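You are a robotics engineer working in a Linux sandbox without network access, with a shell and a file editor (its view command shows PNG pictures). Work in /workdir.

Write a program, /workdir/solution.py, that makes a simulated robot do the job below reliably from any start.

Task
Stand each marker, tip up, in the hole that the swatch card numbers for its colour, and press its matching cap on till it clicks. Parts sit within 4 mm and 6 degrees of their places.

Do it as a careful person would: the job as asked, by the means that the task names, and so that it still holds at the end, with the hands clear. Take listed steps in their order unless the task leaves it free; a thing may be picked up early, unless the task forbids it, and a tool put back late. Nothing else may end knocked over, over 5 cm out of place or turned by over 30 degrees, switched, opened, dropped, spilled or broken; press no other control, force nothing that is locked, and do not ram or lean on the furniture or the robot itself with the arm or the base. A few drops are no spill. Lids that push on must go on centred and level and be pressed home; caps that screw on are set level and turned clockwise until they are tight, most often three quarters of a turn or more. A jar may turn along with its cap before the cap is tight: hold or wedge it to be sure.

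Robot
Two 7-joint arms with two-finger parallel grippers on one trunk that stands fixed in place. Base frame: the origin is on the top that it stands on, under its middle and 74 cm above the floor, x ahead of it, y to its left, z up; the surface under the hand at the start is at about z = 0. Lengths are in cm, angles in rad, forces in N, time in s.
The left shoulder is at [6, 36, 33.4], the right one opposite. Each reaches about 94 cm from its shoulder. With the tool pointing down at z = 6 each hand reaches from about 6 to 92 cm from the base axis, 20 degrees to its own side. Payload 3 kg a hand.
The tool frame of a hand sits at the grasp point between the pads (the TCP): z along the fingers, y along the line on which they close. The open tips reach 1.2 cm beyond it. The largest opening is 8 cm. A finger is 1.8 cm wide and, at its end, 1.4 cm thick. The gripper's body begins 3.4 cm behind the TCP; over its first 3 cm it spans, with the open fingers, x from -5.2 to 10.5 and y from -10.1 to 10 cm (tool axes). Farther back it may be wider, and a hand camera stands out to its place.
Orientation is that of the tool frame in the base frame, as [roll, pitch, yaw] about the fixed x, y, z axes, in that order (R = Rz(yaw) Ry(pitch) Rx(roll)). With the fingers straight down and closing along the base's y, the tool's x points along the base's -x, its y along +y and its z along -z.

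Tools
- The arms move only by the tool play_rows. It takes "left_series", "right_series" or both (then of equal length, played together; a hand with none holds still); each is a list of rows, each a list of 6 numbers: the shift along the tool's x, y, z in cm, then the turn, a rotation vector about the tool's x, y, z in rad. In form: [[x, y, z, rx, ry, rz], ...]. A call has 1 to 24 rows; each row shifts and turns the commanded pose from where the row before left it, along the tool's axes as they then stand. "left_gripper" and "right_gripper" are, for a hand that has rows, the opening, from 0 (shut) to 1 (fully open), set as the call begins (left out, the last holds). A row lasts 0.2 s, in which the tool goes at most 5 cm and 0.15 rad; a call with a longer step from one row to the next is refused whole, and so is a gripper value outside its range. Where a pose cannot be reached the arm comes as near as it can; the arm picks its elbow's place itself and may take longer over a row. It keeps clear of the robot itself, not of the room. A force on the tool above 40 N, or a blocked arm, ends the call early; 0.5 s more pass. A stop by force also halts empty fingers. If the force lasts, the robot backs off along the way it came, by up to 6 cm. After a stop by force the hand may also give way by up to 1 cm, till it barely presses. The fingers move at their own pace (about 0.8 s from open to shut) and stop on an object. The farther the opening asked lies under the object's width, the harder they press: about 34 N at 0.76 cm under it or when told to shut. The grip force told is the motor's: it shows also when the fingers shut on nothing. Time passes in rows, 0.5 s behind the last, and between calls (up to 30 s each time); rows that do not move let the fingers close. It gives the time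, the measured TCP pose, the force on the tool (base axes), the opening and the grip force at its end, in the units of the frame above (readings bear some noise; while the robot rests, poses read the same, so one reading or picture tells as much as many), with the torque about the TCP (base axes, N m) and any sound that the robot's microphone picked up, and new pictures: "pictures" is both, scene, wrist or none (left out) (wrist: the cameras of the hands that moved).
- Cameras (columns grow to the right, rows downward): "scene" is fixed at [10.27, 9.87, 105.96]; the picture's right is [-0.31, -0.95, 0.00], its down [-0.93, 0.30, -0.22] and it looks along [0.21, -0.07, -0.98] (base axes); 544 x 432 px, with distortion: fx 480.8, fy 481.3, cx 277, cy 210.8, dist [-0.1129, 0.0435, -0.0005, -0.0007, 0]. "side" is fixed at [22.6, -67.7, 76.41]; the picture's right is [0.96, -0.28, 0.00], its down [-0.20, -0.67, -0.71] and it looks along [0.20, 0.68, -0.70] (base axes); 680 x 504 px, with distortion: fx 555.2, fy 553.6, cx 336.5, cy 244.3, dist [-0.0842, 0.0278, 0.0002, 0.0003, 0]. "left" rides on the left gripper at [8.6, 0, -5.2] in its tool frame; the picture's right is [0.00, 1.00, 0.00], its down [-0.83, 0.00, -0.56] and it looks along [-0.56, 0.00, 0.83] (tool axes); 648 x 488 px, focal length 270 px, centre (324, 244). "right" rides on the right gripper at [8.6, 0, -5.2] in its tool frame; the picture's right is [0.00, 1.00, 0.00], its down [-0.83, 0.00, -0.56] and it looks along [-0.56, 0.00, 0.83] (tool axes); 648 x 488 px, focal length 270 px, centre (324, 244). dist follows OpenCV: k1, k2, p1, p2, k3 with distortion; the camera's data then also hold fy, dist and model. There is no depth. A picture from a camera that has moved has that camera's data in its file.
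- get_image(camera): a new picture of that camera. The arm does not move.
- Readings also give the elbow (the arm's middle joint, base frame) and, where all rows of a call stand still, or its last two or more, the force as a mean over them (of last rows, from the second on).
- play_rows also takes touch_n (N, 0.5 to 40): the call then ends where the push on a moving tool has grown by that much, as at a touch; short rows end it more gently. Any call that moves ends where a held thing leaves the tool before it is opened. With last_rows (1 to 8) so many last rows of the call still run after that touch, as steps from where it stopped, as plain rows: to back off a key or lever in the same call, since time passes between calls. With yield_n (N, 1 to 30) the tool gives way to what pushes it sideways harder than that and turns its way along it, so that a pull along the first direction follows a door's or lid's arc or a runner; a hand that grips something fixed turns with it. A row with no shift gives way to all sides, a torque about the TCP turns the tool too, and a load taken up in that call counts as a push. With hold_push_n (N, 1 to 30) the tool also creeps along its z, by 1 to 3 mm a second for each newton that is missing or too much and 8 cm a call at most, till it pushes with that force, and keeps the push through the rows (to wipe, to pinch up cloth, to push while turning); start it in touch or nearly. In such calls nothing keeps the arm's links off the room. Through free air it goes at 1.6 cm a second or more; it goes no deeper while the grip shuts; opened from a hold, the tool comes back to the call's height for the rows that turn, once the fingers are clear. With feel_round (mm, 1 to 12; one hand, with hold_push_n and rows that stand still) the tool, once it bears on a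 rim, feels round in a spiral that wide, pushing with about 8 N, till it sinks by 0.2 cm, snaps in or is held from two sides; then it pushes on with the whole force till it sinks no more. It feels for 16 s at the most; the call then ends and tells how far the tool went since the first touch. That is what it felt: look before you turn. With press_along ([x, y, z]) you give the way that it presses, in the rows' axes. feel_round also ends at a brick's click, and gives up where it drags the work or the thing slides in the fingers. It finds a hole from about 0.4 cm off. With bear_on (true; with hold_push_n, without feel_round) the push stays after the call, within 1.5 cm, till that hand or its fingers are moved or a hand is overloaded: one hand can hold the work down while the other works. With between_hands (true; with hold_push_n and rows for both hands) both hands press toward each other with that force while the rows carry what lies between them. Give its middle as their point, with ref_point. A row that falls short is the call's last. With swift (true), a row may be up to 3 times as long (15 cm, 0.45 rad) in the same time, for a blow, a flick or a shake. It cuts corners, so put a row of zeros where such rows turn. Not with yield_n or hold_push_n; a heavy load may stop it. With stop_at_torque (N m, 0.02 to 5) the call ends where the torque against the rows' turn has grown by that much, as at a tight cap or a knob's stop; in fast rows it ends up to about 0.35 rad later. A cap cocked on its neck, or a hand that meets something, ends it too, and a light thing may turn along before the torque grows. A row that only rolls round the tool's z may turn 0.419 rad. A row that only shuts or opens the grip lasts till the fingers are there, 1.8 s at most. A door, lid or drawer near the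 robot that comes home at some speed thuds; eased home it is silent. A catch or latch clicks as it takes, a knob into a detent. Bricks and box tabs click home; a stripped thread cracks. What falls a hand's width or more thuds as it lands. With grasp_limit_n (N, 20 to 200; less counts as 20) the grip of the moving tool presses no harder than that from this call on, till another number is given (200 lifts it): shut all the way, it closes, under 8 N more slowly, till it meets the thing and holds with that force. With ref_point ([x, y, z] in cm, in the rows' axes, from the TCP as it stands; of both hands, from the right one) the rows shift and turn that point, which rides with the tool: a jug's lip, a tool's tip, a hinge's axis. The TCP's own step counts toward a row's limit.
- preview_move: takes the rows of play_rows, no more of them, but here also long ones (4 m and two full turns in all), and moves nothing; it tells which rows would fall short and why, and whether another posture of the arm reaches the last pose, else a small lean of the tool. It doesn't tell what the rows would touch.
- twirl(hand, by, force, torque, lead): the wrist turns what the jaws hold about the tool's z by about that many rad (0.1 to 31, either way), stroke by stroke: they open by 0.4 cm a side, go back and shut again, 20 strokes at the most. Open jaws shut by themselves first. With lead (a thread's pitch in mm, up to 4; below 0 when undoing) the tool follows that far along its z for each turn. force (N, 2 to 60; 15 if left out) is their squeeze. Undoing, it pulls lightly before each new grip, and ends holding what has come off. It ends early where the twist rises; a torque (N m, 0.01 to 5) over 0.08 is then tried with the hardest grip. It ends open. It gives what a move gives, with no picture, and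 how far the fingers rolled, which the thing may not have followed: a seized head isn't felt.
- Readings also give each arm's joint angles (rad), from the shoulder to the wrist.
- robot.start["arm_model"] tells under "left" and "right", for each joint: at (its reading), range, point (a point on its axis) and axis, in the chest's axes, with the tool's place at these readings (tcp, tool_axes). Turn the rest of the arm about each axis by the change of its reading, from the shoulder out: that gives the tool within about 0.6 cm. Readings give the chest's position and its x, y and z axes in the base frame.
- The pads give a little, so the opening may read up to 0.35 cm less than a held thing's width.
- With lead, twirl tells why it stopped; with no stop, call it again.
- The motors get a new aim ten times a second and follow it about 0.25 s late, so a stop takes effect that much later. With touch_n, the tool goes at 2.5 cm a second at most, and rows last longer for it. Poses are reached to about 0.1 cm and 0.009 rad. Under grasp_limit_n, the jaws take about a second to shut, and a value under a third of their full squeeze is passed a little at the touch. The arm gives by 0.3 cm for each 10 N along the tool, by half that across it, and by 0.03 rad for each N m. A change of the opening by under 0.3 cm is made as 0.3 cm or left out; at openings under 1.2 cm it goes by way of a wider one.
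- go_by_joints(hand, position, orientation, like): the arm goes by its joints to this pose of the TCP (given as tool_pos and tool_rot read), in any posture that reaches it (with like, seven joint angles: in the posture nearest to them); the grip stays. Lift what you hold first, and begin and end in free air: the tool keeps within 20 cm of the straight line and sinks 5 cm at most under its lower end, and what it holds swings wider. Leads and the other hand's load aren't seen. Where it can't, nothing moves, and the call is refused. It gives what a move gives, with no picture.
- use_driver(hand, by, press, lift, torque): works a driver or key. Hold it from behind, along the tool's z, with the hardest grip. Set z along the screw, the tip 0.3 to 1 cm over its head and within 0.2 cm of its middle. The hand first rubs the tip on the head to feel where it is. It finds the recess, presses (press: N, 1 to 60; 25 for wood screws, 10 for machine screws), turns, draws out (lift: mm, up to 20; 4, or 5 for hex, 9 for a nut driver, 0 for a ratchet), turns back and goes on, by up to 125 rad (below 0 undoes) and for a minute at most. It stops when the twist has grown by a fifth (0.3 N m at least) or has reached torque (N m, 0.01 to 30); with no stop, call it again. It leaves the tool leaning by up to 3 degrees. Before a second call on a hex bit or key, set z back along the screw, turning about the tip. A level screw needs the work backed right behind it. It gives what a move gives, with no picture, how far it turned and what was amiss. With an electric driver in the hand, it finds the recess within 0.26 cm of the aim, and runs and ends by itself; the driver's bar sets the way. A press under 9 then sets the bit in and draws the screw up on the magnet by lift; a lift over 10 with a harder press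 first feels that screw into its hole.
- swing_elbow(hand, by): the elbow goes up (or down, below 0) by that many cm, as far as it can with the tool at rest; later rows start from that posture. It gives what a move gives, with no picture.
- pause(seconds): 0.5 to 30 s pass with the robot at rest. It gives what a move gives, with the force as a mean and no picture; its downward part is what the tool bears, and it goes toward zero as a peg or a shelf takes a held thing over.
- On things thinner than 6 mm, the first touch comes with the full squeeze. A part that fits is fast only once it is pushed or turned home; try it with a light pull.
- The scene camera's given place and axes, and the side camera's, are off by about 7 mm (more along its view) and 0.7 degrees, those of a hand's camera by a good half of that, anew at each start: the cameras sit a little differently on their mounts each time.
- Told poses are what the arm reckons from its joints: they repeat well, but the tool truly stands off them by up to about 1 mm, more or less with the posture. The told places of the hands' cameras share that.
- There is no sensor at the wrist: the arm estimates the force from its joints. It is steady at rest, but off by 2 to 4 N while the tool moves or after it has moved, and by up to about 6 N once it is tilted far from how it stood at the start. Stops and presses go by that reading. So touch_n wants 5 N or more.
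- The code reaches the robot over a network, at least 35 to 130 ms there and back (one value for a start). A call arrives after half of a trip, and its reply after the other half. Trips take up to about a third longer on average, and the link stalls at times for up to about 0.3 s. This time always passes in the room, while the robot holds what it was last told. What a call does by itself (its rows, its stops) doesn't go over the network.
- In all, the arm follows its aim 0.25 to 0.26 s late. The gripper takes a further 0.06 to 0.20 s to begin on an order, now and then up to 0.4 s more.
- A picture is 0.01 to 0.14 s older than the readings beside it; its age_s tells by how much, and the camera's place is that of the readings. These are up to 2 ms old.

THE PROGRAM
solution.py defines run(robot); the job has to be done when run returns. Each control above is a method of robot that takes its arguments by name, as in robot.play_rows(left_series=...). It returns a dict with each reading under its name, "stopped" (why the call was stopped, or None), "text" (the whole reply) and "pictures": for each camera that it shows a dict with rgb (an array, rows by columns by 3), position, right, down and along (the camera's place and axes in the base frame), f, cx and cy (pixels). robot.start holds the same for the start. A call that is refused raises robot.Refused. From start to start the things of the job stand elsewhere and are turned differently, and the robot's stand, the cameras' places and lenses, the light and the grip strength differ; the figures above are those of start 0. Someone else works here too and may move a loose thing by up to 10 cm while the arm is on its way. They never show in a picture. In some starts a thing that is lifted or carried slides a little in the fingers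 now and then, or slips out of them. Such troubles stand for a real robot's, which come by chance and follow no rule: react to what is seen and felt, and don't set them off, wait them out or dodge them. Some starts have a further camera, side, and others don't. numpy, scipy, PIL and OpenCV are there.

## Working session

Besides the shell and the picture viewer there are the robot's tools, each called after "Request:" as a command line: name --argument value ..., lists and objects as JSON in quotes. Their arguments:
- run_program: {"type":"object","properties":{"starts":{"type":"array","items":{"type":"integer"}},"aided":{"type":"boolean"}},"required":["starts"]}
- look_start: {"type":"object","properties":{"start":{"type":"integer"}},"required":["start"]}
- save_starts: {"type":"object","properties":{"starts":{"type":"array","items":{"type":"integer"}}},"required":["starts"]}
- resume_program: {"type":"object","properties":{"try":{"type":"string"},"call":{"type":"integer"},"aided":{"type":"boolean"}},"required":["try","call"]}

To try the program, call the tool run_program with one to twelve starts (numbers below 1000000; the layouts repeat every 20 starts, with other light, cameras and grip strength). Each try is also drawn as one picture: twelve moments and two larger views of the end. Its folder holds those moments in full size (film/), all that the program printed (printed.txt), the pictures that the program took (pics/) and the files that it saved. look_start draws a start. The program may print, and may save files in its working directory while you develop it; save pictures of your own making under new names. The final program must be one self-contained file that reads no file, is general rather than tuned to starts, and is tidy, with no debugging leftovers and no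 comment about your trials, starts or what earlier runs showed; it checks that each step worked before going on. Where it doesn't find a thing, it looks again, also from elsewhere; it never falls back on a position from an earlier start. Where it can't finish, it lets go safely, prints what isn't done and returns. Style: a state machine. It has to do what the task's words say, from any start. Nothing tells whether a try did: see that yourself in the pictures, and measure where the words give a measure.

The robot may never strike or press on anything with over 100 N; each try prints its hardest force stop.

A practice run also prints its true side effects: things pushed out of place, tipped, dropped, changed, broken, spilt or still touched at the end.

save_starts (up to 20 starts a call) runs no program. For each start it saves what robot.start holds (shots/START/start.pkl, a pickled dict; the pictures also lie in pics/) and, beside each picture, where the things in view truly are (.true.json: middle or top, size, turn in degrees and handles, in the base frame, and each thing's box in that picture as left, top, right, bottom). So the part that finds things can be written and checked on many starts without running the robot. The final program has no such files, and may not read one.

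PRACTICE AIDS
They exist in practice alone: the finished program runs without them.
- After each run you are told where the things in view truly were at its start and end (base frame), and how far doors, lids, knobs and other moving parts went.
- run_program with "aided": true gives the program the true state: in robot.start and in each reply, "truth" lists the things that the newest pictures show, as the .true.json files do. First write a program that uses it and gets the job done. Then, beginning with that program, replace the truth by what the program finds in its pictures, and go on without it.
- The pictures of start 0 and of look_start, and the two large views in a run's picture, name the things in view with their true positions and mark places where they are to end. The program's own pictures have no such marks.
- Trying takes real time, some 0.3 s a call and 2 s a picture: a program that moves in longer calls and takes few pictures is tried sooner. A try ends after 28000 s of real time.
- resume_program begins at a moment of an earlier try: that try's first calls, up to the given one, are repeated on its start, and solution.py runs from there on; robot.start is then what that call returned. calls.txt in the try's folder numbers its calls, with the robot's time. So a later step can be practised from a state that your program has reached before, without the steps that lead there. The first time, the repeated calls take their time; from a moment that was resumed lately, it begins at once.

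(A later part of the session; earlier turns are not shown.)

```bash
cd /workdir && cat src/h_job.py
```

```text
# ---------------------------------------------------------------- the job

MOST_TRIES = 9              # for each part in each round
MOST_ROUNDS = 3
MOST_UPSETS = 8             # interrupted moves in a row
FIRST_LOOK = 5.9            # from a part's lower end down to the hole or the tip that it goes to
IN_PLACE = 0.36             # the support that shows a part where it belongs
# Where to feel for a way in, ahead of and beside the best guess. The camera is less sure of how far ahead.
PROBES = ((0, 0), (0.2, 0), (-0.2, 0), (0, 0.17), (0, -0.17), (0.4, 0), (-0.4, 0))


class State(Enum):
    SURVEY = auto()         # find the holes, read the card, map the work place and the parts
    CHOOSE = auto()         # the next part, and how to take it
    SEARCH = auto()         # look for a part that isn't where it was
    APPROACH = auto()       # go over it and look once more
    PICK = auto()
    LAY_DOWN = auto()       # put it where it can be taken properly
    CARRY = auto()          # swing it upright over its place
    STAND = auto()          # a marker into its hole
    PRESS = auto()          # a cap onto its marker
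    CONFIRM = auto()        # see that it stayed there
    TAMP = auto()           # push home a cap that has not clicked
    RECOVER = auto()        # a move ended early
    REVIEW = auto()         # look over the work, and take up again what isn't done
    DONE = auto()


class Interrupted(Exception):
    """A move could not be made or did not get there, or the part left the fingers."""


class Job:
    def __init__(self, robot):
        self.robot = robot
        self.arms = [Arm(robot, "left"), Arm(robot, "right")]
        self.place = self.planner = None
        self.markers, self.caps = [], []
        self.parked = set()
        self.part = self.grasp = None       # the part in work, and how it is taken
        self.grip = None                    # where it is in the tool frame, while it is held
        self.heading = 0.0                  # of the hand that sets it in place
        self.relay = False                  # it is only to be laid down elsewhere
        self.upsets = self.rounds = 0

    def run(self):
        state = State.SURVEY
        while state is not State.DONE:
            try:
                state = getattr(self, state.name.lower())()
            except (Interrupted, self.robot.Refused):
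                state = State.RECOVER
        self.finish()

    # -- moving about

    def park(self, arm):
        if arm not in self.parked:
            self.travel(arm, parking(arm, self.place), alone=False)
            arm.straighten()
            self.parked.add(arm)

    def route(self, arm, goal, opening=None):
        """The corners of a free way to goal for the hand and what it holds, or None."""
        if self.planner is None:
            return [pose.at_height(max(arm.pose.pos[2], goal.pos[2])) for pose in (arm.pose, goal)]
        carrying = self.grip is not None and arm is self.arm
        held = self.grip.at(np.array([0, self.part.shape.length])) if carrying else None
        cloud = self.planner.obstacles(self.part if carrying else None)
        return self.planner.route(arm, goal, cloud, held, max(arm.width, opening or 0))

    def travel(self, arm, goal, opening=None, alone=True):
        """Up, across and down to goal, with the other arm out of the way."""
        for other in self.arms:
            if alone and other is not arm:
                self.park(other)
        self.parked.discard(arm)
        goal = arm.wound(goal)
        corners = self.route(arm, goal, opening)
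        if corners is None:
            raise Interrupted
        if np.linalg.norm(corners[0].pos - arm.pose.pos) > 0.1:
            self.shift(arm, corners[0])
        arm.next_opening = opening
        if not all(arm.fly(corner) for corner in corners[1:]):
            raise Interrupted
        if abs(arm.joints[2]) > 0.15:
            arm.straighten()
        if np.linalg.norm(goal.pos - arm.pose.pos) > 0.02:
            self.shift(arm, goal)

    def shift(self, arm, *poses, **options):
        if self.dropped() or not arm.move(*poses, **options):
            raise Interrupted

    def views_from(self, viewpoints):
        """A view from each of these (arm, pose) that can be got to."""
        for arm, pose in viewpoints:
            with suppress(Interrupted):
                self.travel(arm, pose, FULL_OPENING)
                yield View(arm)

    def views_of_block(self):
        return self.views_from(self.planner.viewpoints(self.place.middle + 6 * UP, 22, FROM_BEYOND))

    # -- the part in the fingers

    def dropped(self):
        return self.grip is not None and self.arm.width < 0.5

    def held_axis(self):
        return self.grip.from_frame(self.arm.pos, self.arm.rot)

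    def upright_at(self, end):
        return upright_pose(self.grip, end, self.heading)

    def line_up(self, spot, height, margin):
        """Bring the part down over a spot in two steps, and see at each how it sits in the fingers. Gives the views."""
        views = []
        for rise in (FIRST_LOOK, height):
            self.shift(self.arm, self.upright_at(spot + rise * UP), step=2.0)
            views.append(View(self.arm))
            grip, support = fit_held(self.part, views[-1], self.grasp.grip, margin)
            if support > 0.4:
                self.grip = grip
        return views

    def thread(self, ledge, height, depth):
        """Lower the part from height above a ledge to depth below it, feeling about if it catches. True once past."""
        arm = self.arm
        for ahead, aside in PROBES:
            spot = ledge + ahead * direction(self.heading) + aside * direction(self.heading + 90)
            self.shift(arm, self.upright_at(spot + height * UP), step=1.0)
            arm.feel(self.upright_at(spot - depth * UP), step=0.3)
            sunk = ledge[2] - self.held_axis().end[2]
            if sunk > 0.6 * depth:
                return True
            self.shift(arm, arm.pose.raised(max(sunk, 0) + 0.5), step=0.5)
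            height = max(-sunk, 0) + 0.5
        return False

    def lift_to(self, z):
        """Straight up, until the part's lower end is at this height."""
        self.shift(self.arm, self.arm.pose.raised(z - self.held_axis().end[2]), step=1.0)

    def let_go(self, axis, rise):
        """Open the fingers a little, so that the part stays at axis, and go straight up."""
        self.arm.set_fingers(max(self.arm.width, self.grasp.width - 0.15) + 0.15 + 2 * RELEASE_GAP)
        self.part.axis, self.part.sure, self.grip = axis, False, None
        self.shift(self.arm, self.arm.pose.raised(rise), step=1.5)

    # -- states

    def survey(self):
        for arm in self.arms:
            self.shift(arm, arm.pose.at_height(38))
        views, card_views, holes = [], [], None
        overviews = ((0, 44, 0), (1, 42, -10), (0, 38, 12), (1, 48, 0))
        for view in self.views_from((self.arms[i], camera_pose([x, y, 42], 180, 30)) for i, x, y in overviews):
            views.append(view)
            holes = find_holes(view)
            if holes is not None:
                break
        for change in (0, 3, -3) if holes is not None else ():
            middle = holes.mean(axis=0)
            for arm in self.arms:
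                at_card = camera_pose(middle + [5 + change, arm.side * 8, 31 + change], 180, -22)
                poses = [camera_pose(middle + [5 + change, arm.side * 25, 26], 180, 21)]
                poses += [viewing_pose(middle, arm.mirrored(az), tilt + change, 19, ahead)
                          for az, tilt, ahead in ((180, 38, 5), (90, 34, 8), (30, -15, 8), (0, -50, 32))]
                card_views += self.views_from([(arm, at_card)])
                views += self.views_from((arm, pose) for pose in poses)
            measured = calibrate_cameras(views, holes)
            if measured is None:
                continue
            holes = measured
            balance_colours(views, holes)
            for view in card_views:
                view.calibrate()
            card = read_card(card_views, views, holes)
            if card is not None:
                self.take_stock(Workplace(views, holes, card), views, card_views)
                return State.CHOOSE
        return State.DONE

    def take_stock(self, place, views, card_views):
        self.place = place
        self.markers = [Part(MARKER, colour, hole) for colour, hole in zip(place.card.colours, place.card.holes)]
        self.caps = [Part(CAP, marker.colour, marker.hole, marker) for marker in self.markers]
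        parts = self.markers + self.caps
        for part in parts:
            locate(place, part, views + card_views)
        place.map_fixtures(views, np.concatenate([np.zeros((0, 3))] + [part.points() for part in parts if part.axis]))
        self.planner = Planner(place, self.arms, parts)

    def choose(self):
        """Row by row, the near one first, since the hand reaches in over the far one."""
        planner = self.planner
        left = [part for part in planner.parts if not part.home and part.tries < MOST_TRIES]
        for self.part in left:
            if planner.seated(self.part, self.part.axis):
                return State.CONFIRM
            if not self.part.sure:
                return State.SEARCH
        left.sort(key=lambda part: abs((part.axis.end - self.place.middle) @ self.place.axes[1]))
        # Standing markers leave the hand less room, so caps that would be shut in are moved first.
        early = [part for part in left if part.marker and not part.marker.home and not planner.can_wait(part)]
        if self.take_one(early, planner.moving_grasp, relay=True):
            return State.APPROACH
        for turn in range(4):
            due = [part for part in left if planner.turn(part) == turn and (part.marker is None or part.marker.home)]
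            ready = [part for part in due if part.flat or (part.shape is MARKER and abs(part.axis.way[2]) < STEEP)]
            for least in (0.35, TIGHTEST):
                if (self.take_one(ready, partial(planner.working_grasp, least=least), relay=False)
                        or self.take_one(due, partial(planner.moving_grasp, least=least), relay=True)):
                    return State.APPROACH
            if self.take_one(due, partial(planner.moving_grasp, grasps=awkward_grasps), relay=True):
                return State.APPROACH
            # What is passed over now is harder to place later, so it gets another look.
            for self.part in due:
                if self.part.tries < 3:
                    self.part.tries = 3
                    return State.SEARCH
        return State.REVIEW

    def take_one(self, parts, plan, relay):
        """Settle on the first of these parts for which plan finds a grasp. False if there is none."""
        for part in parts:
            grasp = plan(part)
            if grasp:
                self.part, self.grasp, self.arm, self.relay = part, grasp, grasp.arm, relay
                return True
        return False

    def search(self):
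        """Look where the part was last seen, then all over the work place."""
        part, place = self.part, self.place
        part.sure = False
        sweep = [place.middle + [x, y] @ place.axes - BLOCK_HEIGHT * UP
                 for x, y in ((12, 0), (8, 28), (8, -28), (-12, 0), (-10, 24), (-10, -24))]
        visited = []
        while sweep and not part.sure:
            middle = part.axis and part.axis.at(part.shape.length / 2)
            close = part.axis and len(visited) < 3 and all(np.linalg.norm(middle - spot) > 2 for spot in visited)
            visited += [middle] if close else []
            viewpoints = self.planner.viewpoints(*((middle, 24) if close else (sweep.pop(0), 32)), FROM_ABOVE)
            views = []
            for view in islice(self.views_from(viewpoints), 4 if close else 2):
                views.append(view)
                if len(views) > 1:
                    locate(place, part, views, any_slope=True)
                if part.sure:
                    break
            for other in self.planner.parts:
                shown = other.sure and all(in_sight(view, other.shape, other.axis) for view in views)
                if other is not part and not other.home and len(views) > 1 and (shown or not other.sure):
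                    locate(place, other, views)
        if not part.sure:
            part.tries = MOST_TRIES
        elif self.planner.seated(part, part.axis):
            return self.settle()
        return State.CHOOSE

    def approach(self):
        part, arm, grasp = self.part, self.arm, self.grasp
        part.tries += 1
        part.failures.append((grasp, 3.0))
        self.travel(arm, grasp.pose.raised(HOVER), grasp.opening)
        part.failures.pop()
        axis, support = fit_resting(part, View(arm))
        if support < WELL_SUPPORTED:
            return State.SEARCH
        pinch = (grasp.pose.pos - part.axis.end) @ part.axis.way
        moved = axis.at(pinch) - part.axis.at(pinch)
        turned = hue_gap(heading_of(axis.way), heading_of(part.axis.way)) * (abs(axis.way[2]) < STEEP)
        part.axis = axis
        if np.linalg.norm(moved) > 0.4 or abs(turned) > 8:
            return State.CHOOSE
        pose = grasp.pose.shifted(moved * [1, 1, 0])
        self.grasp = grasp._replace(pose=pose._replace(az=pose.az + turned))
        return State.PICK

    def pick(self):
        part, arm, grasp = self.part, self.arm, self.grasp
        self.shift(arm, grasp.pose.raised(3.5))
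        blocked = arm.feel(grasp.pose, step=0.3) and arm.pos[2] > grasp.pose.pos[2] + 0.2
        if not blocked:
            blocked = not arm.set_fingers(0.0)
        elif any(np.linalg.norm(grasp.pose.pos - old.pose.pos) < 1.5 for old, _ in part.failures):
            # Stopped here once before, so something is in the way of one of the fingers.
            tips = np.array([(0, side * (grasp.opening / 2 + 0.7), 1.2) for side in (1, -1)])
            self.planner.snags.append(columns(arm.pos + tips @ arm.rot.T, self.place.table_z, 0.45))
        if blocked or not -0.45 < arm.width - grasp.width < 0.35:
            part.sure = False
            part.failures.append((grasp, 0.45))
            arm.set_fingers(grasp.opening)
            self.shift(arm, arm.pose.raised(HOVER))
            return State.SEARCH
        self.grip, self.upsets = grasp.grip, 0
        if part.shape is MARKER and part.flat:
            self.planner.rests.append(part.axis)
        self.shift(arm, arm.pose.raised(3), step=1.0)
        return State.LAY_DOWN if self.relay else State.CARRY

    def lay_down(self):
        """On a free spot, or else back where it was."""
        part, arm = self.part, self.arm
        spots = self.planner.lay_bys(part, arm, self.grip, arm.width) if self.upsets < 3 else ()
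        pose, spot = next((both for both in spots if self.route(arm, both[0].raised(4))), (self.grasp.pose, None))
        self.travel(arm, pose.raised(4))
        arm.feel(pose, step=0.35)
        if not spot:
            part.failures.append((self.grasp, 3.0))
            self.let_go(part.axis, 5)
            return State.SEARCH
        self.let_go(laid_level(part, self.held_axis(), spot.end[2]), 5)
        part.sure = part.flat = True
        return State.CHOOSE

    def carry(self):
        part, arm, planner = self.part, self.arm, self.planner
        pose = planner.seating(part, arm, self.grip, planner.obstacles(part, part.marker))
        if pose is None:
            return State.LAY_DOWN
        self.heading = pose.az
        self.travel(arm, pose.raised(HOLE_DEPTH + FIRST_LOOK))
        return State.STAND if part.shape is MARKER else State.PRESS

    def sight_hole(self, view):
        """The part's hole, as this view sees it and the free ones round it."""
        holes = self.place.holes
        free = holes[[marker.hole for marker in self.markers if not marker.home]]
        offsets = [view.at_height(pixel, holes[0, 2]) - free[i] for i, pixel in spot_holes(view, free, 0.5).items()]
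        return holes[self.part.hole] + (np.median(offsets, axis=0) if offsets else 0)

    def stand(self):
        hole = self.place.holes[self.part.hole]
        for height in (1.6, 2.6):
            views = self.line_up(hole, height, 0.1)
            if self.thread(self.sight_hole(views[-1]), 0.9, HOLE_DEPTH + 0.3):
                self.let_go(self.planner.seat(self.part), 6)
                return State.CONFIRM
        return State.LAY_DOWN

    def press(self):
        """Only the last attempt leaves a cap on its marker that has not clicked."""
        cap, marker, seat = self.part, self.part.marker, self.planner.seat(self.part)
        for height, margin, last in ((1.6, 0.3, False), (2.2, 0.12, False), (1.2, 0.2, True)):
            tip = marker.axis.at(MARKER.length)
            self.stands(marker, *self.line_up(tip, height, margin))
            self.arm.clicked = False
            borne = self.thread(marker.axis.at(NOSE), MARKER.length - NOSE + 0.7, 0.95) and self.push_home(seat.end)
            if self.arm.clicked or (borne and last):
                cap.clicked = self.arm.clicked
                self.let_go(seat, 4.5)
                return State.CONFIRM
            marker.nudged = True
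            self.lift_to(tip[2] + 1.6)
        marker.home = marker.sure = False
        return State.LAY_DOWN

    def push_home(self, seat):
        """Push the cap down its marker until it clicks. True if it is borne there."""
        arm = self.arm
        arm.feel(self.upright_at(seat + 0.5 * UP), step=0.3)
        borne = False
        if self.held_axis().end[2] < seat[2] + 1.2:
            for force in (20, 33):
                if not arm.clicked:
                    borne = arm.feel(self.upright_at(seat - 1.5 * UP), force, step=0.12) or arm.force[2] > 12
        return borne

    def stands(self, part, *views):
        """Whether these views show the part where it belongs; if so, its place is brought up to date."""
        axis, support = fit_standing(part, views, self.planner.seat(part))
        if support < IN_PLACE or not self.planner.seated(part, axis):
            return False
        part.axis = axis
        return True

    def confirm(self):
        if any(self.stands(self.part, view) for view in chain([View(self.arm)], islice(self.views_of_block(), 3))):
            return self.settle()
        self.part.clicked = False
        return State.SEARCH

    def settle(self):
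        """The part is where it belongs. A cap is home only once it has clicked."""
        if self.part.shape is CAP and not self.part.clicked:
            return State.TAMP
        self.part.home = self.part.sure = True
        return State.CHOOSE

    def tamp(self):
        """Push on the cap's top with the shut fingers, harder than a grip can."""
        cap = self.part
        cap.tries += 1
        self.arm = arm = self.planner.nearest_arms(cap.axis.end)[0]
        pose = arm.wound(Pose(cap.axis.at(CAP.length) + finger_reach(0) * UP, arm.mirrored(150), 0.0))
        self.travel(arm, pose.raised(2.5), 0.0)
        arm.clicked = False
        borne = arm.feel(pose.raised(-1), step=0.3) and arm.feel(arm.pose.raised(-2.5), 32, step=0.12)
        # A cap that bears this much at the height of its seat was home already.
        cap.clicked = arm.clicked or (borne and arm.pos[2] - finger_reach(0) < self.planner.seat(cap).at(CAP.length)[2] + 0.2)
        self.shift(arm, arm.pose.raised(5))
        cap.home = cap.sure = cap.clicked
        return State.CHOOSE

    def recover(self):
        self.upsets += 1
        if self.upsets > MOST_UPSETS:
            return State.DONE
        if self.dropped():
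            part, axis = self.part, self.held_axis()
            part.axis = self.planner.seat(part)
            if np.linalg.norm((axis.end - part.axis.end)[:2]) > 1:
                part.axis = laid_level(part, axis, self.place.mat_z + part.shape.radius)
            part.sure, self.grip = False, None
        for arm in self.arms:
            arm.adopt_reading()
            if arm.pos[2] < 24:
                arm.move(arm.pose.raised(5), step=1.0)
            arm.straighten()
        if self.planner is None:
            return State.SURVEY
        self.part.tries += 1
        if self.grip is None:
            return State.CHOOSE
        self.part.failures.append((self.grasp, 3.0))
        return State.LAY_DOWN

    def review(self):
        unseen = [cap if cap.home else cap.marker for cap in self.caps if cap.marker.home]
        for view in islice(self.views_of_block(), 3):
            unseen = [part for part in unseen if not self.stands(part, view)]
            if not unseen:
                break
        for part in unseen:
            part.home = False
        for part in self.planner.parts:
            if not part.home:
                part.sure, part.tries, part.failures = False, 0, []
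        self.planner.snags.clear()
        self.rounds += 1
        return State.DONE if self.rounds == MOST_ROUNDS or all(cap.home for cap in self.caps) else State.CHOOSE

    def finish(self):
        if self.grip is not None:
            self.arm.feel(self.arm.pose.at_height(self.place.table_z))
            with suppress(Interrupted):
                self.let_go(self.held_axis(), 8)
        for arm in self.arms:
            with suppress(Interrupted):
                self.park(arm)
        if self.planner is None:
            print("Not done: the block and the swatch card could not be made out.")
        for part in self.markers + self.caps:
            if not part.home:
                print(f"Not done: the {part.shape.name} of hue {part.colour.hue:.0f} degrees is not in its place.")


def run(robot):
    Job(robot).run()
```

```bash
cd /workdir && cat src/e_scene.py; for f in replay.py story.py mont.py trace.py lib.py build.sh seq.py; do echo "#### $f"; cat dev/$f; done
```

```text
# ---------------------------------------------------------------- the swatch card

Card = namedtuple("Card", "colours holes middle right up half_width half_height")


def balance_colours(views, holes):
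    """Set each camera's gains so that the mat beyond the block looks grey."""
    mat = plane_grid(holes.mean(axis=0) + [12, 0, -BLOCK_HEIGHT], 4, 12, 0.4).reshape(-1, 3)
    for arm in dict.fromkeys(view.arm for view in views):
        seen = [sample(view.raw, view.project(mat[view.shows(mat)])) for view in views if view.arm is arm]
        shares = np.concatenate(seen) + 1
        arm.gains = 1 / np.median(shares / shares.mean(axis=1, keepdims=True), axis=0)
    for view in views:
        view.calibrate()


def spot_swatches(view):
    """The solid squares of colour in a picture: (colour, middle pixel), or None unless there is one a hole."""
    hue, saturation = hue_and_saturation(view.rgb)
    vivid = (saturation > 0.33) & ~(wooden(view.rgb) & (saturation < 0.6)) & (view.unblocked > 0)
    swatches = []
    for rows, columns in blobs(cv2.morphologyEx(vivid.astype(np.uint8), cv2.MORPH_OPEN, np.ones((19, 19))), 600):
        pixels = np.column_stack([columns, rows]).astype(np.float32)
        sides = cv2.minAreaRect(pixels)[1]
        if len(pixels) > 0.8 * np.prod(sides) and max(sides) < 1.6 * min(sides):
            swatches.append((Colour.of(np.median(view.rgb[rows, columns], axis=0)), pixels.mean(axis=0)))
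    return swatches if len(swatches) == HOLE_COUNT else None


def meeting_point(eyes, rays):
    across = np.eye(3) - rays[:, :, None] * rays[:, None, :]
    return np.linalg.solve(across.sum(axis=0), np.einsum("nij,nj->i", across, eyes))


def glyph(view, middle, down, right, half_height, half_width):
    """The tallest dark figure in an upright window, scaled to a set size and contrast; or None."""
    grid = plane_grid(middle, half_height, half_width, half_height / 40, down, right)
    if not view.shows(grid).all():
        return None
    light = view.colours(grid).max(axis=-1)
    paper, ink = np.quantile(light, [0.7, 0.03])
    dark = ramp(light, paper, ink)
    figures = blobs(dark > 0.5, 60)
    if ink > 0.75 * paper or not figures:
        return None
    rows, columns = max(figures, key=lambda figure: np.ptp(figure[0]))
    scale = 32 / (np.ptp(rows) + 1)
    column = (columns.min() + columns.max()) / 2
    figure = np.zeros(dark.shape, np.uint8)
    figure[rows, columns] = 1
    warp = np.array([[scale, 0, 16 - scale * column], [0, scale, 4 - scale * rows.min()]])
    patch = cv2.warpAffine(dark * cv2.dilate(figure, disc(2)), warp, (32, 40))
    patch = cv2.GaussianBlur(patch, (0, 0), 1.0).ravel()
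    return unit(patch - patch.mean())


def hole_glyphs(views, holes):
    """The number written beside each hole, on the side that it is read from; or None."""
    along = unit(holes[HOLE_COUNT // 2 - 1] - holes[0])
    down = np.cross(along, UP) * np.sign(np.cross(along, UP) @ -holes[0])
    glyphs = []
    for hole in holes:
        middle = hole + 1.95 * down
        sharpest = sorted(views, key=lambda view: np.linalg.norm(view.eye - hole) / view.steepness(hole))[:4]
        seen = [glyph(view, middle, down, np.cross(UP, down), 1.1, 0.9) for view in sharpest]
        seen = [g for g in seen if g is not None]
        if not seen:
            return None
        glyphs.append(unit(np.mean(seen, axis=0)))
    return np.array(glyphs)


def read_card(card_views, views, holes):
    """Each swatch's colour and the hole that bears the same number, and where the card stands; or None."""
    sightings = [(view, spot_swatches(view)) for view in card_views]
    sightings = [(view, swatches) for view, swatches in sightings if swatches]
    numbers = hole_glyphs(views, holes)
    if len(sightings) < 2 or numbers is None:
        return None
    colours, middles = [], []
    for colour, _ in sightings[0][1]:
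        same = [min(swatches, key=lambda s: abs(hue_gap(s[0].hue, colour.hue))) for _, swatches in sightings]
        rays = np.array([view.rays(pixel) for (view, _), (_, pixel) in zip(sightings, same)])
        middles.append(meeting_point(np.array([view.eye for view, _ in sightings]), rays))
        colours.append(Colour(colour.hue + np.mean([hue_gap(c.hue, colour.hue) for c, _ in same]),
                              np.mean([c.saturation for c, _ in same]), colour.leeway))
    middles = np.array(middles)
    middle = middles.mean(axis=0)
    normal = np.linalg.svd(middles - middle)[2][2]
    normal *= np.sign(normal @ (card_views[0].eye - middle))
    right = unit(np.cross(UP, normal))
    up = np.cross(normal, right)
    gaps = np.linalg.norm(middles[:, None] - middles, axis=-1)
    pitch = gaps[gaps > 0].min()
    fit = np.zeros((HOLE_COUNT, HOLE_COUNT))
    for (view, _), (i, swatch) in product(sightings, enumerate(middles)):
        number = glyph(view, swatch - 0.42 * pitch * right, -up, right, 0.32 * pitch, 0.16 * pitch)
        if number is not None:
            fit[i] += numbers @ number / len(sightings)
    swatch_order, hole_order = linear_sum_assignment(-fit)
    if np.abs((middles - middle) @ normal).max() > 1 or fit[swatch_order, hole_order].min() < 0.4:
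        return None
    return Card(colours, hole_order, middle - 0.15 * pitch * right, right, up,
                np.abs((middles - middle) @ right).max() + 0.65 * pitch, np.abs((middles - middle) @ up).max() + pitch)


def on_card(card, view, points):
    """Which of these points the view sees against the card, or would see behind it."""
    normal, rays = np.cross(card.right, card.up), points - view.eye
    reach = ((card.middle - view.eye) @ normal) / np.minimum(rays @ normal, -1e-6)
    hits = view.eye + rays * reach[..., None] - card.middle
    return (np.abs(hits @ card.right) < card.half_width) & (np.abs(hits @ card.up) < card.half_height) & (
        hits[..., 2] + card.middle[2] > 0)


# ---------------------------------------------------------------- the work place

PEG_HEIGHT = 1.3
RAIL_HEIGHT = 0.8
CLUTTER_HEIGHT = 6.0
ROOM_BESIDE_MAT = 27.0


def agreed(views, grid, is_so, is_not):
    """The points of a grid where some view finds colours that pass is_so, and none finds any that pass is_not."""
    some, none = np.zeros(grid.shape[:-1], bool), np.ones(grid.shape[:-1], bool)
    for view in views:
        seen, rgb = view.shows(grid) & (view.steepness(grid) > 0.55), view.colours(grid)
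        some |= seen & is_so(rgb)
        none &= ~(seen & is_not(rgb))
    return (some & none).astype(np.uint8)


def columns(tops, floor, spacing):
    """Points that fill the space from these tops down to the floor."""
    levels = np.arange(0, tops[:, 2].max(initial=0) - floor, spacing)
    points = (tops[:, None] - levels[:, None] * UP).reshape(-1, 3)
    return points[points[:, 2] > floor]


class Workplace:
    """What stays where it is: table, mat, block, rails, pegs, card and whatever lies beside the mat."""

    def __init__(self, views, holes, card):
        self.holes, self.card = holes, card
        self.middle = holes.mean(axis=0)
        self.mat_z = self.middle[2] - BLOCK_HEIGHT
        self.table_z = self.mat_z - MAT_THICKNESS
        along = unit(holes[HOLE_COUNT // 2 - 1] - holes[0])
        along *= np.sign(along[1])
        self.axes = np.array([np.cross(along, UP), along])
        self.mat = self.find_mat(views)
        self.block = self.find_block(views)
        self.points = np.zeros((0, 3))

    def level(self, z, cell):
        """A level grid over the whole work place."""
        return plane_grid(np.array([*(self.middle + 4 * self.axes[0])[:2], z]), 28, 58, cell, *self.axes)

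    def rectangle(self, grid, mask):
        """The bounds, along the block's axes, of the patch that lies most about the block."""
        near = np.linalg.norm((grid - self.middle)[..., :2], axis=-1) < 14
        patch = max(blobs(mask, 1), key=lambda blob: near[blob].sum())
        return np.quantile(grid[patch] @ self.axes.T, [0.002, 0.998], axis=0)

    def find_mat(self, views):
        grid = self.level(self.mat_z, 0.25)
        votes = sum(view.shows(grid) * ~on_card(self.card, view, grid) * view.steepness(grid).clip(0) ** 4
                    * (neutral(view.colours(grid)) - 0.5) for view in views)
        return self.rectangle(grid, cv2.morphologyEx((votes > 0).astype(np.uint8), cv2.MORPH_OPEN, disc(4)))

    def find_block(self, views):
        grid = self.level(self.middle[2], 0.2)
        wood = agreed(views, grid, wooden, lambda rgb: neutral(rgb) > 0.5) * (self.beyond(self.mat, grid) < -1.5)
        wood = cv2.morphologyEx(wood, cv2.MORPH_CLOSE, disc(2))
        return self.rectangle(grid, cv2.morphologyEx(wood, cv2.MORPH_OPEN, disc(4))) + [[-0.15], [0.15]]

    def beyond(self, bounds, points):
        """How far these points are outside a rectangle; below 0 inside."""
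        spread = points @ self.axes.T
        return np.maximum(bounds[0] - spread, spread - bounds[1]).max(axis=-1)

    def floor(self, points):
        return np.where(self.beyond(self.mat, points) < 0.3, self.mat_z, self.table_z)

    def walls(self, points):
        """How far these points keep from where walls may be: behind the card and well beside the mat."""
        behind = (self.card.middle + self.card.half_height * self.card.up) @ self.axes[0] + 1.0
        return -self.beyond([[-np.inf, self.mat[0, 1] - ROOM_BESIDE_MAT], [behind, self.mat[1, 1] + ROOM_BESIDE_MAT]], points)

    def edge(self, bounds, z, spacing):
        (x0, y0), (x1, y1) = bounds
        corners = np.array([(x0, y0), (x0, y1), (x1, y1), (x1, y0), (x0, y0)]) @ self.axes + z * UP
        return np.concatenate([np.linspace(a, b, int(np.linalg.norm(b - a) / spacing)) for a, b in zip(corners, corners[1:])])

    def map_fixtures(self, views, lying):
        """Gather points on all that a hand could run into, apart from the parts, whose points are given."""
        coarse = self.level(self.middle[2], 1.0)
        card = plane_grid(self.card.middle, self.card.half_height, self.card.half_width, 0.8, self.card.up, self.card.right)
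        card = card.reshape(-1, 3) + 0.4 * np.cross(self.card.right, self.card.up)
        self.points = np.concatenate([
            self.edge(self.mat, self.mat_z - 0.1, 0.5), coarse[self.beyond(self.block, coarse) < 0],
            columns(self.edge(self.block, self.middle[2], 0.5), self.mat_z, 0.7), card[card[:, 2] > self.table_z],
            self.woodwork(views, lying), self.clutter(views)])

    def woodwork(self, views, lying):
        """The rails and pegs on the mat."""
        cell = 0.15
        grid = self.level(self.mat_z + 0.7, cell)
        wood = agreed(views, grid, wooden, lambda rgb: neutral(rgb) > 0.8)
        wood &= (self.beyond(self.mat, grid) < -1.5) & (self.beyond(self.block, grid) > 0.2)
        covered = np.zeros_like(wood)
        cells = np.round((lying - grid[0, 0]) @ self.axes.T / cell).astype(int)
        covered[tuple(np.clip(cells, 0, np.array(wood.shape) - 1).T)] = 1
        wood &= 1 - cv2.dilate(covered, disc(2))
        wood = cv2.morphologyEx(wood, cv2.MORPH_OPEN, np.ones((2, 2)))
        wood = cv2.dilate(cv2.morphologyEx(wood, cv2.MORPH_CLOSE, np.ones((1, int(3.4 / cell) | 1))), disc(1))
        points = [np.zeros((0, 3))]
        for rows, cols in blobs(wood, 1):
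            if max(np.ptp(rows), np.ptp(cols)) * cell < 1.6:
                ring = grid[rows, cols].mean(axis=0) + 0.42 * direction(np.arange(0, 360, 45.0))
                points.append(columns(ring + (PEG_HEIGHT - 0.7) * UP, self.mat_z, 0.45))
            else:
                keep = cols % 3 == 0
                points.append(grid[rows[keep], cols[keep]] + (RAIL_HEIGHT - 0.7) * UP)
        return np.concatenate(points)

    def clutter(self, views):
        """A mound over whatever covers the table beside the mat."""
        grid = self.level(self.table_z + 1.5, 0.5)
        other = agreed(views, grid, lambda rgb: ~wooden(rgb), wooden)
        other = cv2.morphologyEx(other, cv2.MORPH_CLOSE, disc(2)) * (self.beyond(self.mat, grid) > 1.5)
        other &= ~on_card(self.card, views[0], grid)
        other = cv2.dilate(cv2.morphologyEx(other, cv2.MORPH_OPEN, disc(3)), disc(1))
        rise = np.minimum(0.5 * cv2.distanceTransform(other, cv2.DIST_L2, 3), CLUTTER_HEIGHT - 1.5)
        return (grid + rise[..., None] * UP)[::2, ::2][other[::2, ::2] > 0]
#### replay.py
# replays a recorded run with the program that made it: G,job=replay(name,call)
import pickle,glob,os,cv2,numpy as np
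np.set_printoptions(precision=2,suppress=True,linewidth=200)
class Stop(BaseException): pass
class Replay:
    class Refused(Exception): pass
    def __init__(s,d,upto):
        s.log=pickle.load(open(d+'/log.pkl','rb')); s.start=s.log[0][2]; s.i=0; s.upto=upto; s.n=0
        s.fs=sorted((f for f in glob.glob(d+'/pics/*.png') if not os.path.basename(f).startswith('000_')),key=lambda f:int(os.path.basename(f).split('_')[0]))
    def __getattr__(s,name):
        def call(**kw):
            s.i+=1
            if s.i>s.upto: raise Stop
            n,k,rep=s.log[s.i]; assert n==name,(s.i,n,name)
            if 'refused' in rep: raise s.Refused(rep['refused'])
            if name=='get_image':
                rep=dict(rep); c=kw['camera']; rep['pictures']={c:dict(rep['pictures'][c],rgb=cv2.imread(s.fs[s.n])[...,::-1].copy())}; s.n+=1
            return rep
        return call
def replay(name,upto):
    d='/workdir/runs/'+name; src=open(d+'/solution.py').read().split('# ---- practice only')[0]; G={}; exec(src,G)
    job=G['Job'](Replay(d,upto))
    try: job.run()
    except Stop: pass
    N='teal blue green yellow orange red pink violet'.split(); H=(183,228,108,52,22,1,339,276)
    job.by={p.shape.name[0]+N[min(range(8),key=lambda i:abs(G['hue_gap'](p.colour.hue,H[i])))]:p for p in job.markers+job.caps}
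    return G,job
#### story.py
# the story of one part in a trace: story.py run part [limit]
import sys,re
L=open('runs/%s/trace.txt'%sys.argv[1]).read().split('\n'); n=0; prev=None
for i,l in enumerate(L):
    if sys.argv[2] not in l or 'fit_standing' in l and float(re.search(r'sup (\S+)',l)[1])>.55 or 'fit_held' in l and float(re.search(r'sup (\S+)',l)[1])>.6: continue
    if re.search(r'CHOOSE \w+ -> (SEARCH|REVIEW|CONFIRM)|RECOVER|APPROACH \w+ -> PICK|CARRY \w+ -> (STAND|PRESS)|REVIEW',l): continue
    l=re.sub(r' +',' ',re.sub(r' cpu [0-4]$','',l)); l=re.sub(r"INTERRUPTED \[.*\]\s","INTERRUPTED ",l)
    print(l[:135]); n+=1
    if n>=int((sys.argv+[22])[3]): break
#### mont.py
import sys, cv2, numpy as np
def mont(files,out,cols=2,scale=1.0):
    ims=[cv2.imread(f) if isinstance(f,str) else f for f in files]
    h=max(i.shape[0] for i in ims); w=max(i.shape[1] for i in ims)
    ims=[cv2.copyMakeBorder(i,0,h-i.shape[0],0,w-i.shape[1],cv2.BORDER_CONSTANT) for i in ims]
    for i,f in zip(ims,files):
        if isinstance(f,str): cv2.putText(i,f.split('/')[-1],(5,15),0,0.5,(0,255,255),1)
    while len(ims)%cols: ims.append(np.zeros_like(ims[0]))
    m=np.vstack([np.hstack(ims[i:i+cols]) for i in range(0,len(ims),cols)])
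    if scale!=1: m=cv2.resize(m,None,fx=scale,fy=scale,interpolation=cv2.INTER_AREA if scale<1 else cv2.INTER_CUBIC)
    cv2.imwrite(out,m)
if __name__=='__main__':
    mont(sys.argv[4:],sys.argv[1],int(sys.argv[2]),float(sys.argv[3]))
#### trace.py

# ---- practice only: trace
_T=open('trace.txt','w',buffering=1); _N='teal blue green yellow orange red pink violet'.split(); _H=(183,228,108,52,22,1,339,276); _R=[None]
np.set_printoptions(precision=2,suppress=True,linewidth=250)
def _k(p): return min(range(8),key=lambda i:abs(hue_gap(p.colour.hue,_H[i])))
def _nm(p): return '-' if p is None else p.shape.name[0]+_N[_k(p)]
def _log(*a): print('%4d %5.0f'%(len(_R[0].log)-1,next((l[2]['t'] for l in _R[0].log[::-1] if l[2].get('t') is not None),0)),*a,file=_T)
def _err(p,ax):
    T=[t for t in (_R[0].truth or []) if t['name']==('broad marker' if p.shape is MARKER else 'marker cap')]
    if not T or ax is None: return ''
    c=ax.at(p.shape.length/2); t=min(T,key=lambda t:np.linalg.norm(c-t['centre']))
    return 'err %s tilt %.0f/%s'%(c-t['centre'],np.degrees(np.arccos(abs(ax.way[2]))),t.get('tilt'))
def _F(p): return '(%.1f,%.1f,%.1f az%.0f t%.0f)'%(*p.pos,p.az,p.tilt)
def _wrap_state(name):
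    f=getattr(Job,name)
    def g(s):
        _R[0]=s.arms[0].robot; _R[0].job=s; c=_time.process_time()
        try: r=f(s)
        except (Interrupted,_R[0].Refused):
            _log(name.upper(),_nm(s.part),'INTERRUPTED',[(a.stopped,_F(a.pose),a.width) for a in s.arms],_tb.format_exc().split('\n')[-6].strip()); raise
        x=''
        if name=='choose' and r is State.APPROACH: x='%s %s open %.1f st %.1f %s'%(s.arm.name,_F(s.grasp.pose),s.grasp.opening,-s.grasp.grip.end@s.grasp.grip.way,'RELAY' if s.relay else '')
        if name in('pick','stand','press','carry','lay_down','tamp'): x='w %.2f %s'%(s.arm.width,'click' if s.part.clicked else '')
        if name=='search': x='sure %s flat %s at %s %s'%(s.part.sure,s.part.flat,s.part.axis and s.part.axis.at(s.part.shape.length/2),_err(s.part,s.part.axis))
        if name=='survey' and s.planner: x='unsure %s worst %s'%([_nm(p) for p in s.markers+s.caps if not p.sure],s.place.middle)
        _log(name.upper(),_nm(s.part),'->',r.name,x,'cpu %.0f'%(_time.process_time()-c)); return r
    setattr(Job,name,g)
for _s in State:
    if _s is not State.DONE: _wrap_state(_s.name.lower())
def _wrap_fit(name):
    f=globals()[name]
    def g(part,view,*a,**k):
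        r=f(part,view,*a,**k); ax=r[0]
        if name=='fit_held':
            d=ax.end-a[0].end; ax=ax.from_frame(view.tool_pos,view.tool_rot); x='dend %s dang %.1f'%(d,np.degrees(np.linalg.norm(r[0].way-a[0].way)))
        elif name=='fit_resting': x='moved %s like %.2f'%(ax.at(3.)-part.axis.at(3.),likeness(view,part.shape,part.colour,*ax)[0])
        else: x='end %s top %s'%(ax.end,ax.at(part.shape.length))
        _log('   ',name,_nm(part),'sup %.2f'%r[1],x,_err(part,ax)); return r
    globals()[name]=g
for _n in('fit_resting','fit_held','fit_standing'): _wrap_fit(_n)
_feel=Arm.feel
def _f2(s,pose,force=6.0,step=0.5):
    r=_feel(s,pose,force,step); _log('    feel',force,'touch' if r else 'free','left',s.pos-pose.pos,'F',s.force,'click' if s.clicked and force>6 else '',s.stopped if s.stopped and 'as much as was asked' not in str(s.stopped) else ''); return r
Arm.feel=_f2

_play=Arm.play
def _p2(s,poses,**o):
    r=_play(s,poses,**o)
    if not r and 'touch_n' not in o: _log('    PLAY FAILED',s.name,s.stopped,_F(poses[-1]),'at',_F(s.pose),'F',s.force,'w',s.width)
    return r
Arm.play=_p2
#### lib.py
import glob,pickle,sys,os,time
import numpy as np, cv2
np.set_printoptions(precision=2,suppress=True,linewidth=200)
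for _f in sorted(glob.glob('/workdir/src/[a-z]_*.py')): exec(compile(open(_f).read(),_f,'exec'))
sys.path.insert(0,'/workdir/dev'); from mont import mont
NAMES='teal blue green yellow orange red pink violet'.split()
class Rec:
    """views of a recorded run"""
    def __init__(s,d):
        s.d=d; s.log=pickle.load(open(d+'/log.pkl','rb')); s.start=s.log[0][2]
        s.arms={n:Arm(s,n) for n in('left','right')}
    def file(s,i):
        fs=sorted((f for f in glob.glob(s.d+'/pics/*.png') if not os.path.basename(f).startswith('000_')),key=lambda f:int(os.path.basename(f).split('_')[0]))
        return fs[s.ids().index(i)]
    def get_image(s,camera):
        p=dict(s.log[s.i][2]['pictures'][camera]); p['rgb']=cv2.imread(s.file(s.i))[...,::-1].copy()
        return {'pictures':{camera:p}}
    def view(s,i):
        a=s.arms[s.log[i][1]['camera']]; j=i
        while a.name+'_tool_pos' not in s.log[j][2]: j-=1
        a.read(s.log[j][2]); s.i=i; v=View(a); v.i=i; v.truth=s.log[i][2].get('truth'); return v
    def ids(s): return [i for i,l in enumerate(s.log) if l[0]=='get_image']
    def views(s): return [s.view(i) for i in s.ids()]
def bgr(a): return np.clip(a[...,::-1],0,255).astype(np.uint8).copy()
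S8=[1,3,5,7,8,10,12,13,14,16,17,19]
#### build.sh
#!/bin/bash
cd /workdir; cat src/[a-z]_*.py > solution.py
if [ "$1" = dev ]; then cat dev/rec.py dev/trace.py >> solution.py; fi
python3 -c "import ast;ast.parse(open('solution.py').read())" && wc -l solution.py
#### seq.py
# the course of a run without a trace, from where its pictures were taken: A approach, S search, L line-up/confirm, B block view
import glob,json,os,sys,numpy as np
from scipy.spatial.transform import Rotation
CAM=Rotation.from_matrix(np.array([[0,1,0],[-0.83,0,-0.56],[-0.56,0,0.83]]).T).as_matrix()
def course(run):
    calls=[l.split() for l in open(f'/workdir/runs/{run}/calls.txt')]; imgs=[c for c in calls if c[-1]=='get_image']
    fs=[f for f in sorted(glob.glob(f'/workdir/runs/{run}/pics/*.json'),key=lambda f:int(os.path.basename(f).split('_')[0])) if not os.path.basename(f).startswith('000')]
    out=[]
    for c,f in list(zip(imgs,fs))[13:]:
        d=json.load(open(f)); R=np.column_stack([d['right'],d['down'],d['along']])@CAM.T; p=np.array(d['position'])-R@[8.6,0,-5.2]
        tilt=np.degrees(np.arctan2(R[2,0],-R[2,2]))
        k='L' if tilt<-35 else 'A' if p[2]<14.5 else 'B' if -17<tilt<-9 else 'S'
        out.append((k,int(c[0]),os.path.basename(f)[:-5],p))
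    return out
if __name__=='__main__':
    for run in sys.argv[1:]:
        o=course(run); s=''
        for (k,c,n,p),prev in zip(o,[('-',0)]+o):
            if k=='A' or k!=prev[0] and k in 'SB': s+=' '+k+n.split('_')[0]+n.split('_')[1][0]+('(%.0f,%.0f)'%tuple(p[:2]) if k=='A' else '')
            else: s+=k.lower()+(str(c-prev[1]) if k=='L' and prev[0]=='L' and c-prev[1] not in(2,5,7) else '')
        print(run[4:],s.replace('lll ','. '))
```

```bash
cd /workdir && cat dev/rec.py; cat dev/base.py | head -60; echo; ls runs/023_start147; ls runs/023_start147/pics | sed -n 1,400p | grep png | tr '\n' ' ' | cut -c1-3000; nproc; free -g
```

```text
# ---- practice only: records every call
import pickle as _pickle, time as _time, traceback as _tb
class _Recorder:
    def __init__(s, robot):
        s._r=robot; s.Refused=robot.Refused; s.start=robot.start; s.log=[('start',{},s._slim(robot.start))]; s.truth=robot.start.get('truth')
    def _slim(s,rep):
        d=dict(rep); d['pictures']={c:{k:v for k,v in p.items() if k!='rgb'} for c,p in rep.get('pictures',{}).items()}
        return d
    def __getattr__(s,name):
        f=getattr(s._r,name)
        def call(**kw):
            try: rep=f(**kw)
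            except s.Refused as e:
                s.log.append((name,kw,{'refused':str(e)})); print('REFUSED',name,e); raise
            s.log.append((name,kw,s._slim(rep)))
            if rep.get('truth') is not None: s.truth=rep['truth']
            return rep
        return call
_run=run
def run(robot):
    r=_Recorder(robot); t=_time.time(); c=_time.process_time()
    try: _run(r)
    except Exception: print(_tb.format_exc())
    finally:
        _pickle.dump(r.log,open('log.pkl','wb')); print('calls',len(r.log),'wall',round(_time.time()-t),'cpu',round(_time.process_time()-c))
import numpy as np, pickle, time
from scipy.spatial.transform import Rotation as Rot
def rpy2R(r): return Rot.from_euler('xyz', r).as_matrix()
def R2rpy(R): return Rot.from_matrix(R).as_euler('xyz')
def tool_R(az, tilt):
    """az: heading (deg) of tool +x (camera side) when upright; tilt>0: the camera side rises"""
    a=np.radians(az); t=np.radians(tilt)
    h=np.array([np.cos(a),np.sin(a),0.]); up=np.array([0,0,1.])
    x=h*np.cos(t)+up*np.sin(t); z=h*np.sin(t)-up*np.cos(t)
    return np.column_stack([x,np.cross(z,x),z])
class B:
    def __init__(s, robot):
        s.r=robot; s.last=robot.start; s.log=[]
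        s.st=dict(robot.start)
    def upd(s,rep):
        s.last=rep; s.st.update(rep); return rep
    def pose(s,h): return np.array(s.st[h+'_tool_pos'],float), rpy2R(s.st[h+'_tool_rot'])
    def rows(s,h,p,R,step=4.5,turn=0.14):
        p0,R0=s.pose(h); p=np.array(p,float)
        rv=Rot.from_matrix(R0.T@R).as_rotvec()
        n=int(max(1,np.ceil(np.linalg.norm(p-p0)/step),np.ceil(np.linalg.norm(rv)/turn)))
        out=[];Rc=R0
        for i in range(n):
            out.append([*map(float,Rc.T@(p-p0)/n),*map(float,rv/n)])
            Rc=Rc@Rot.from_rotvec(rv/n).as_matrix()
        return out
    def go(s,h,p,R,step=4.5,turn=0.14,grip=None,**kw):
        rows=s.rows(h,p,R,step,turn)
        for i in range(0,len(rows),24):
            a={h+'_series':rows[i:i+24]}
            if grip is not None: a[h+'_gripper']=grip
            rep=s.upd(s.r.play_rows(**a,**kw))
            if rep['stopped']: print('STOPPED',rep['stopped']); break
        pp,RR=s.pose(h)
        print(h,'err',np.round(pp-p,2),np.round(Rot.from_matrix(RR@R.T).as_rotvec(),3),'q',s.st[h+'_joint angles'],'F',s.st[h+'_contact_force'],'w',s.st[h+'_width'])
        return rep
    def pic(s,c,tag=''):
        rep=s.r.get_image(camera=c)
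        d=dict(rep['pictures'][c]); d['cam']=c; d['tag']=tag; d['truth']=rep.get('truth')
        d['state']={k:v for k,v in s.st.items() if k not in('pictures','truth','arm_model')}
        s.log.append(d); return d
    def save(s,name='log.pkl'):
        pickle.dump(s.log,open(name,'wb'))

calls.txt
film
film.png
pics
printed.txt
solution.py
000_left.png 000_right.png 000_scene.png 000_side.png 012_left.png 015_left.png 019_left.png 023_left.png 029_left.png 035_left.png 039_left.png 048_right.png 053_right.png 057_right.png 063_right.png 069_right.png 072_right.png 082_left.png 085_left.png 1002_right.png 1006_right.png 1014_left.png 1022_right.png 1025_right.png 1028_right.png 102_right.png 1038_left.png 1051_right.png 1055_right.png 1058_right.png 105_right.png 1063_right.png 1066_right.png 1068_right.png 1076_left.png 1080_left.png 1085_left.png 1087_left.png 1090_left.png 1093_left.png 1101_right.png 1105_right.png 1109_right.png 1111_right.png 1114_right.png 1125_left.png 1139_right.png 1141_right.png 1149_left.png 1153_left.png 1157_left.png 1159_left.png 1162_left.png 1165_left.png 1170_left.png 1173_left.png 1177_left.png 117_left.png 1188_right.png 1192_right.png 1200_left.png 1210_left.png 1212_left.png 1215_left.png 1218_left.png 1229_right.png 1231_right.png 1240_left.png 1244_left.png 1247_left.png 1250_left.png 1252_left.png 1255_left.png 1258_left.png 1270_right.png 1272_right.png 1280_left.png 1283_left.png 1286_left.png 1289_left.png 1292_left.png 1294_left.png 1297_left.png 1300_left.png 1302_left.png 1305_left.png 1308_left.png 1319_right.png 1321_right.png 1329_left.png 1331_left.png 1334_left.png 1338_left.png 1341_left.png 1343_left.png 1346_left.png 1349_left.png 1351_left.png 1354_left.png 1357_left.png 1367_right.png 1369_right.png 1377_left.png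 1379_left.png 1382_left.png 1385_left.png 1388_left.png 138_left.png 1390_left.png 1394_left.png 1397_left.png 1399_left.png 1402_left.png 1405_left.png 1417_right.png 1419_right.png 1427_left.png 1429_left.png 1432_left.png 1435_left.png 1438_left.png 1440_left.png 1443_left.png 1446_left.png 1448_left.png 1451_left.png 1454_left.png 1465_right.png 1467_right.png 1475_left.png 1477_left.png 1480_left.png 1483_left.png 1486_left.png 1488_left.png 1491_left.png 1494_left.png 1496_left.png 1499_left.png 149_left.png 1502_left.png 1513_right.png 1515_right.png 151_left.png 1523_left.png 1525_left.png 1528_left.png 1532_left.png 1535_left.png 1537_left.png 1540_left.png 1543_left.png 1545_left.png 1548_left.png 1551_left.png 1554_left.png 1556_left.png 1559_left.png 1562_left.png 1565_left.png 1569_left.png 156_left.png 1572_left.png 1575_left.png 1586_right.png 1588_right.png 1596_left.png 1600_left.png 1605_left.png 166_right.png 178_right.png 180_right.png 186_right.png 194_left.png 206_left.png 208_left.png 213_left.png 222_right.png 234_right.png 236_right.png 242_right.png 248_right.png 259_right.png 261_right.png 269_right.png 275_left.png 284_left.png 286_left.png 297_left.png 303_right.png 315_right.png 317_right.png 324_right.png 327_right.png 341_right.png 343_right.png 346_right.png 357_left.png 371_right.png 375_right.png 
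2
               total        used        free      shared  buff/cache   available
Mem:               3           0           3           0           0           3
Swap:              0           0           0
```

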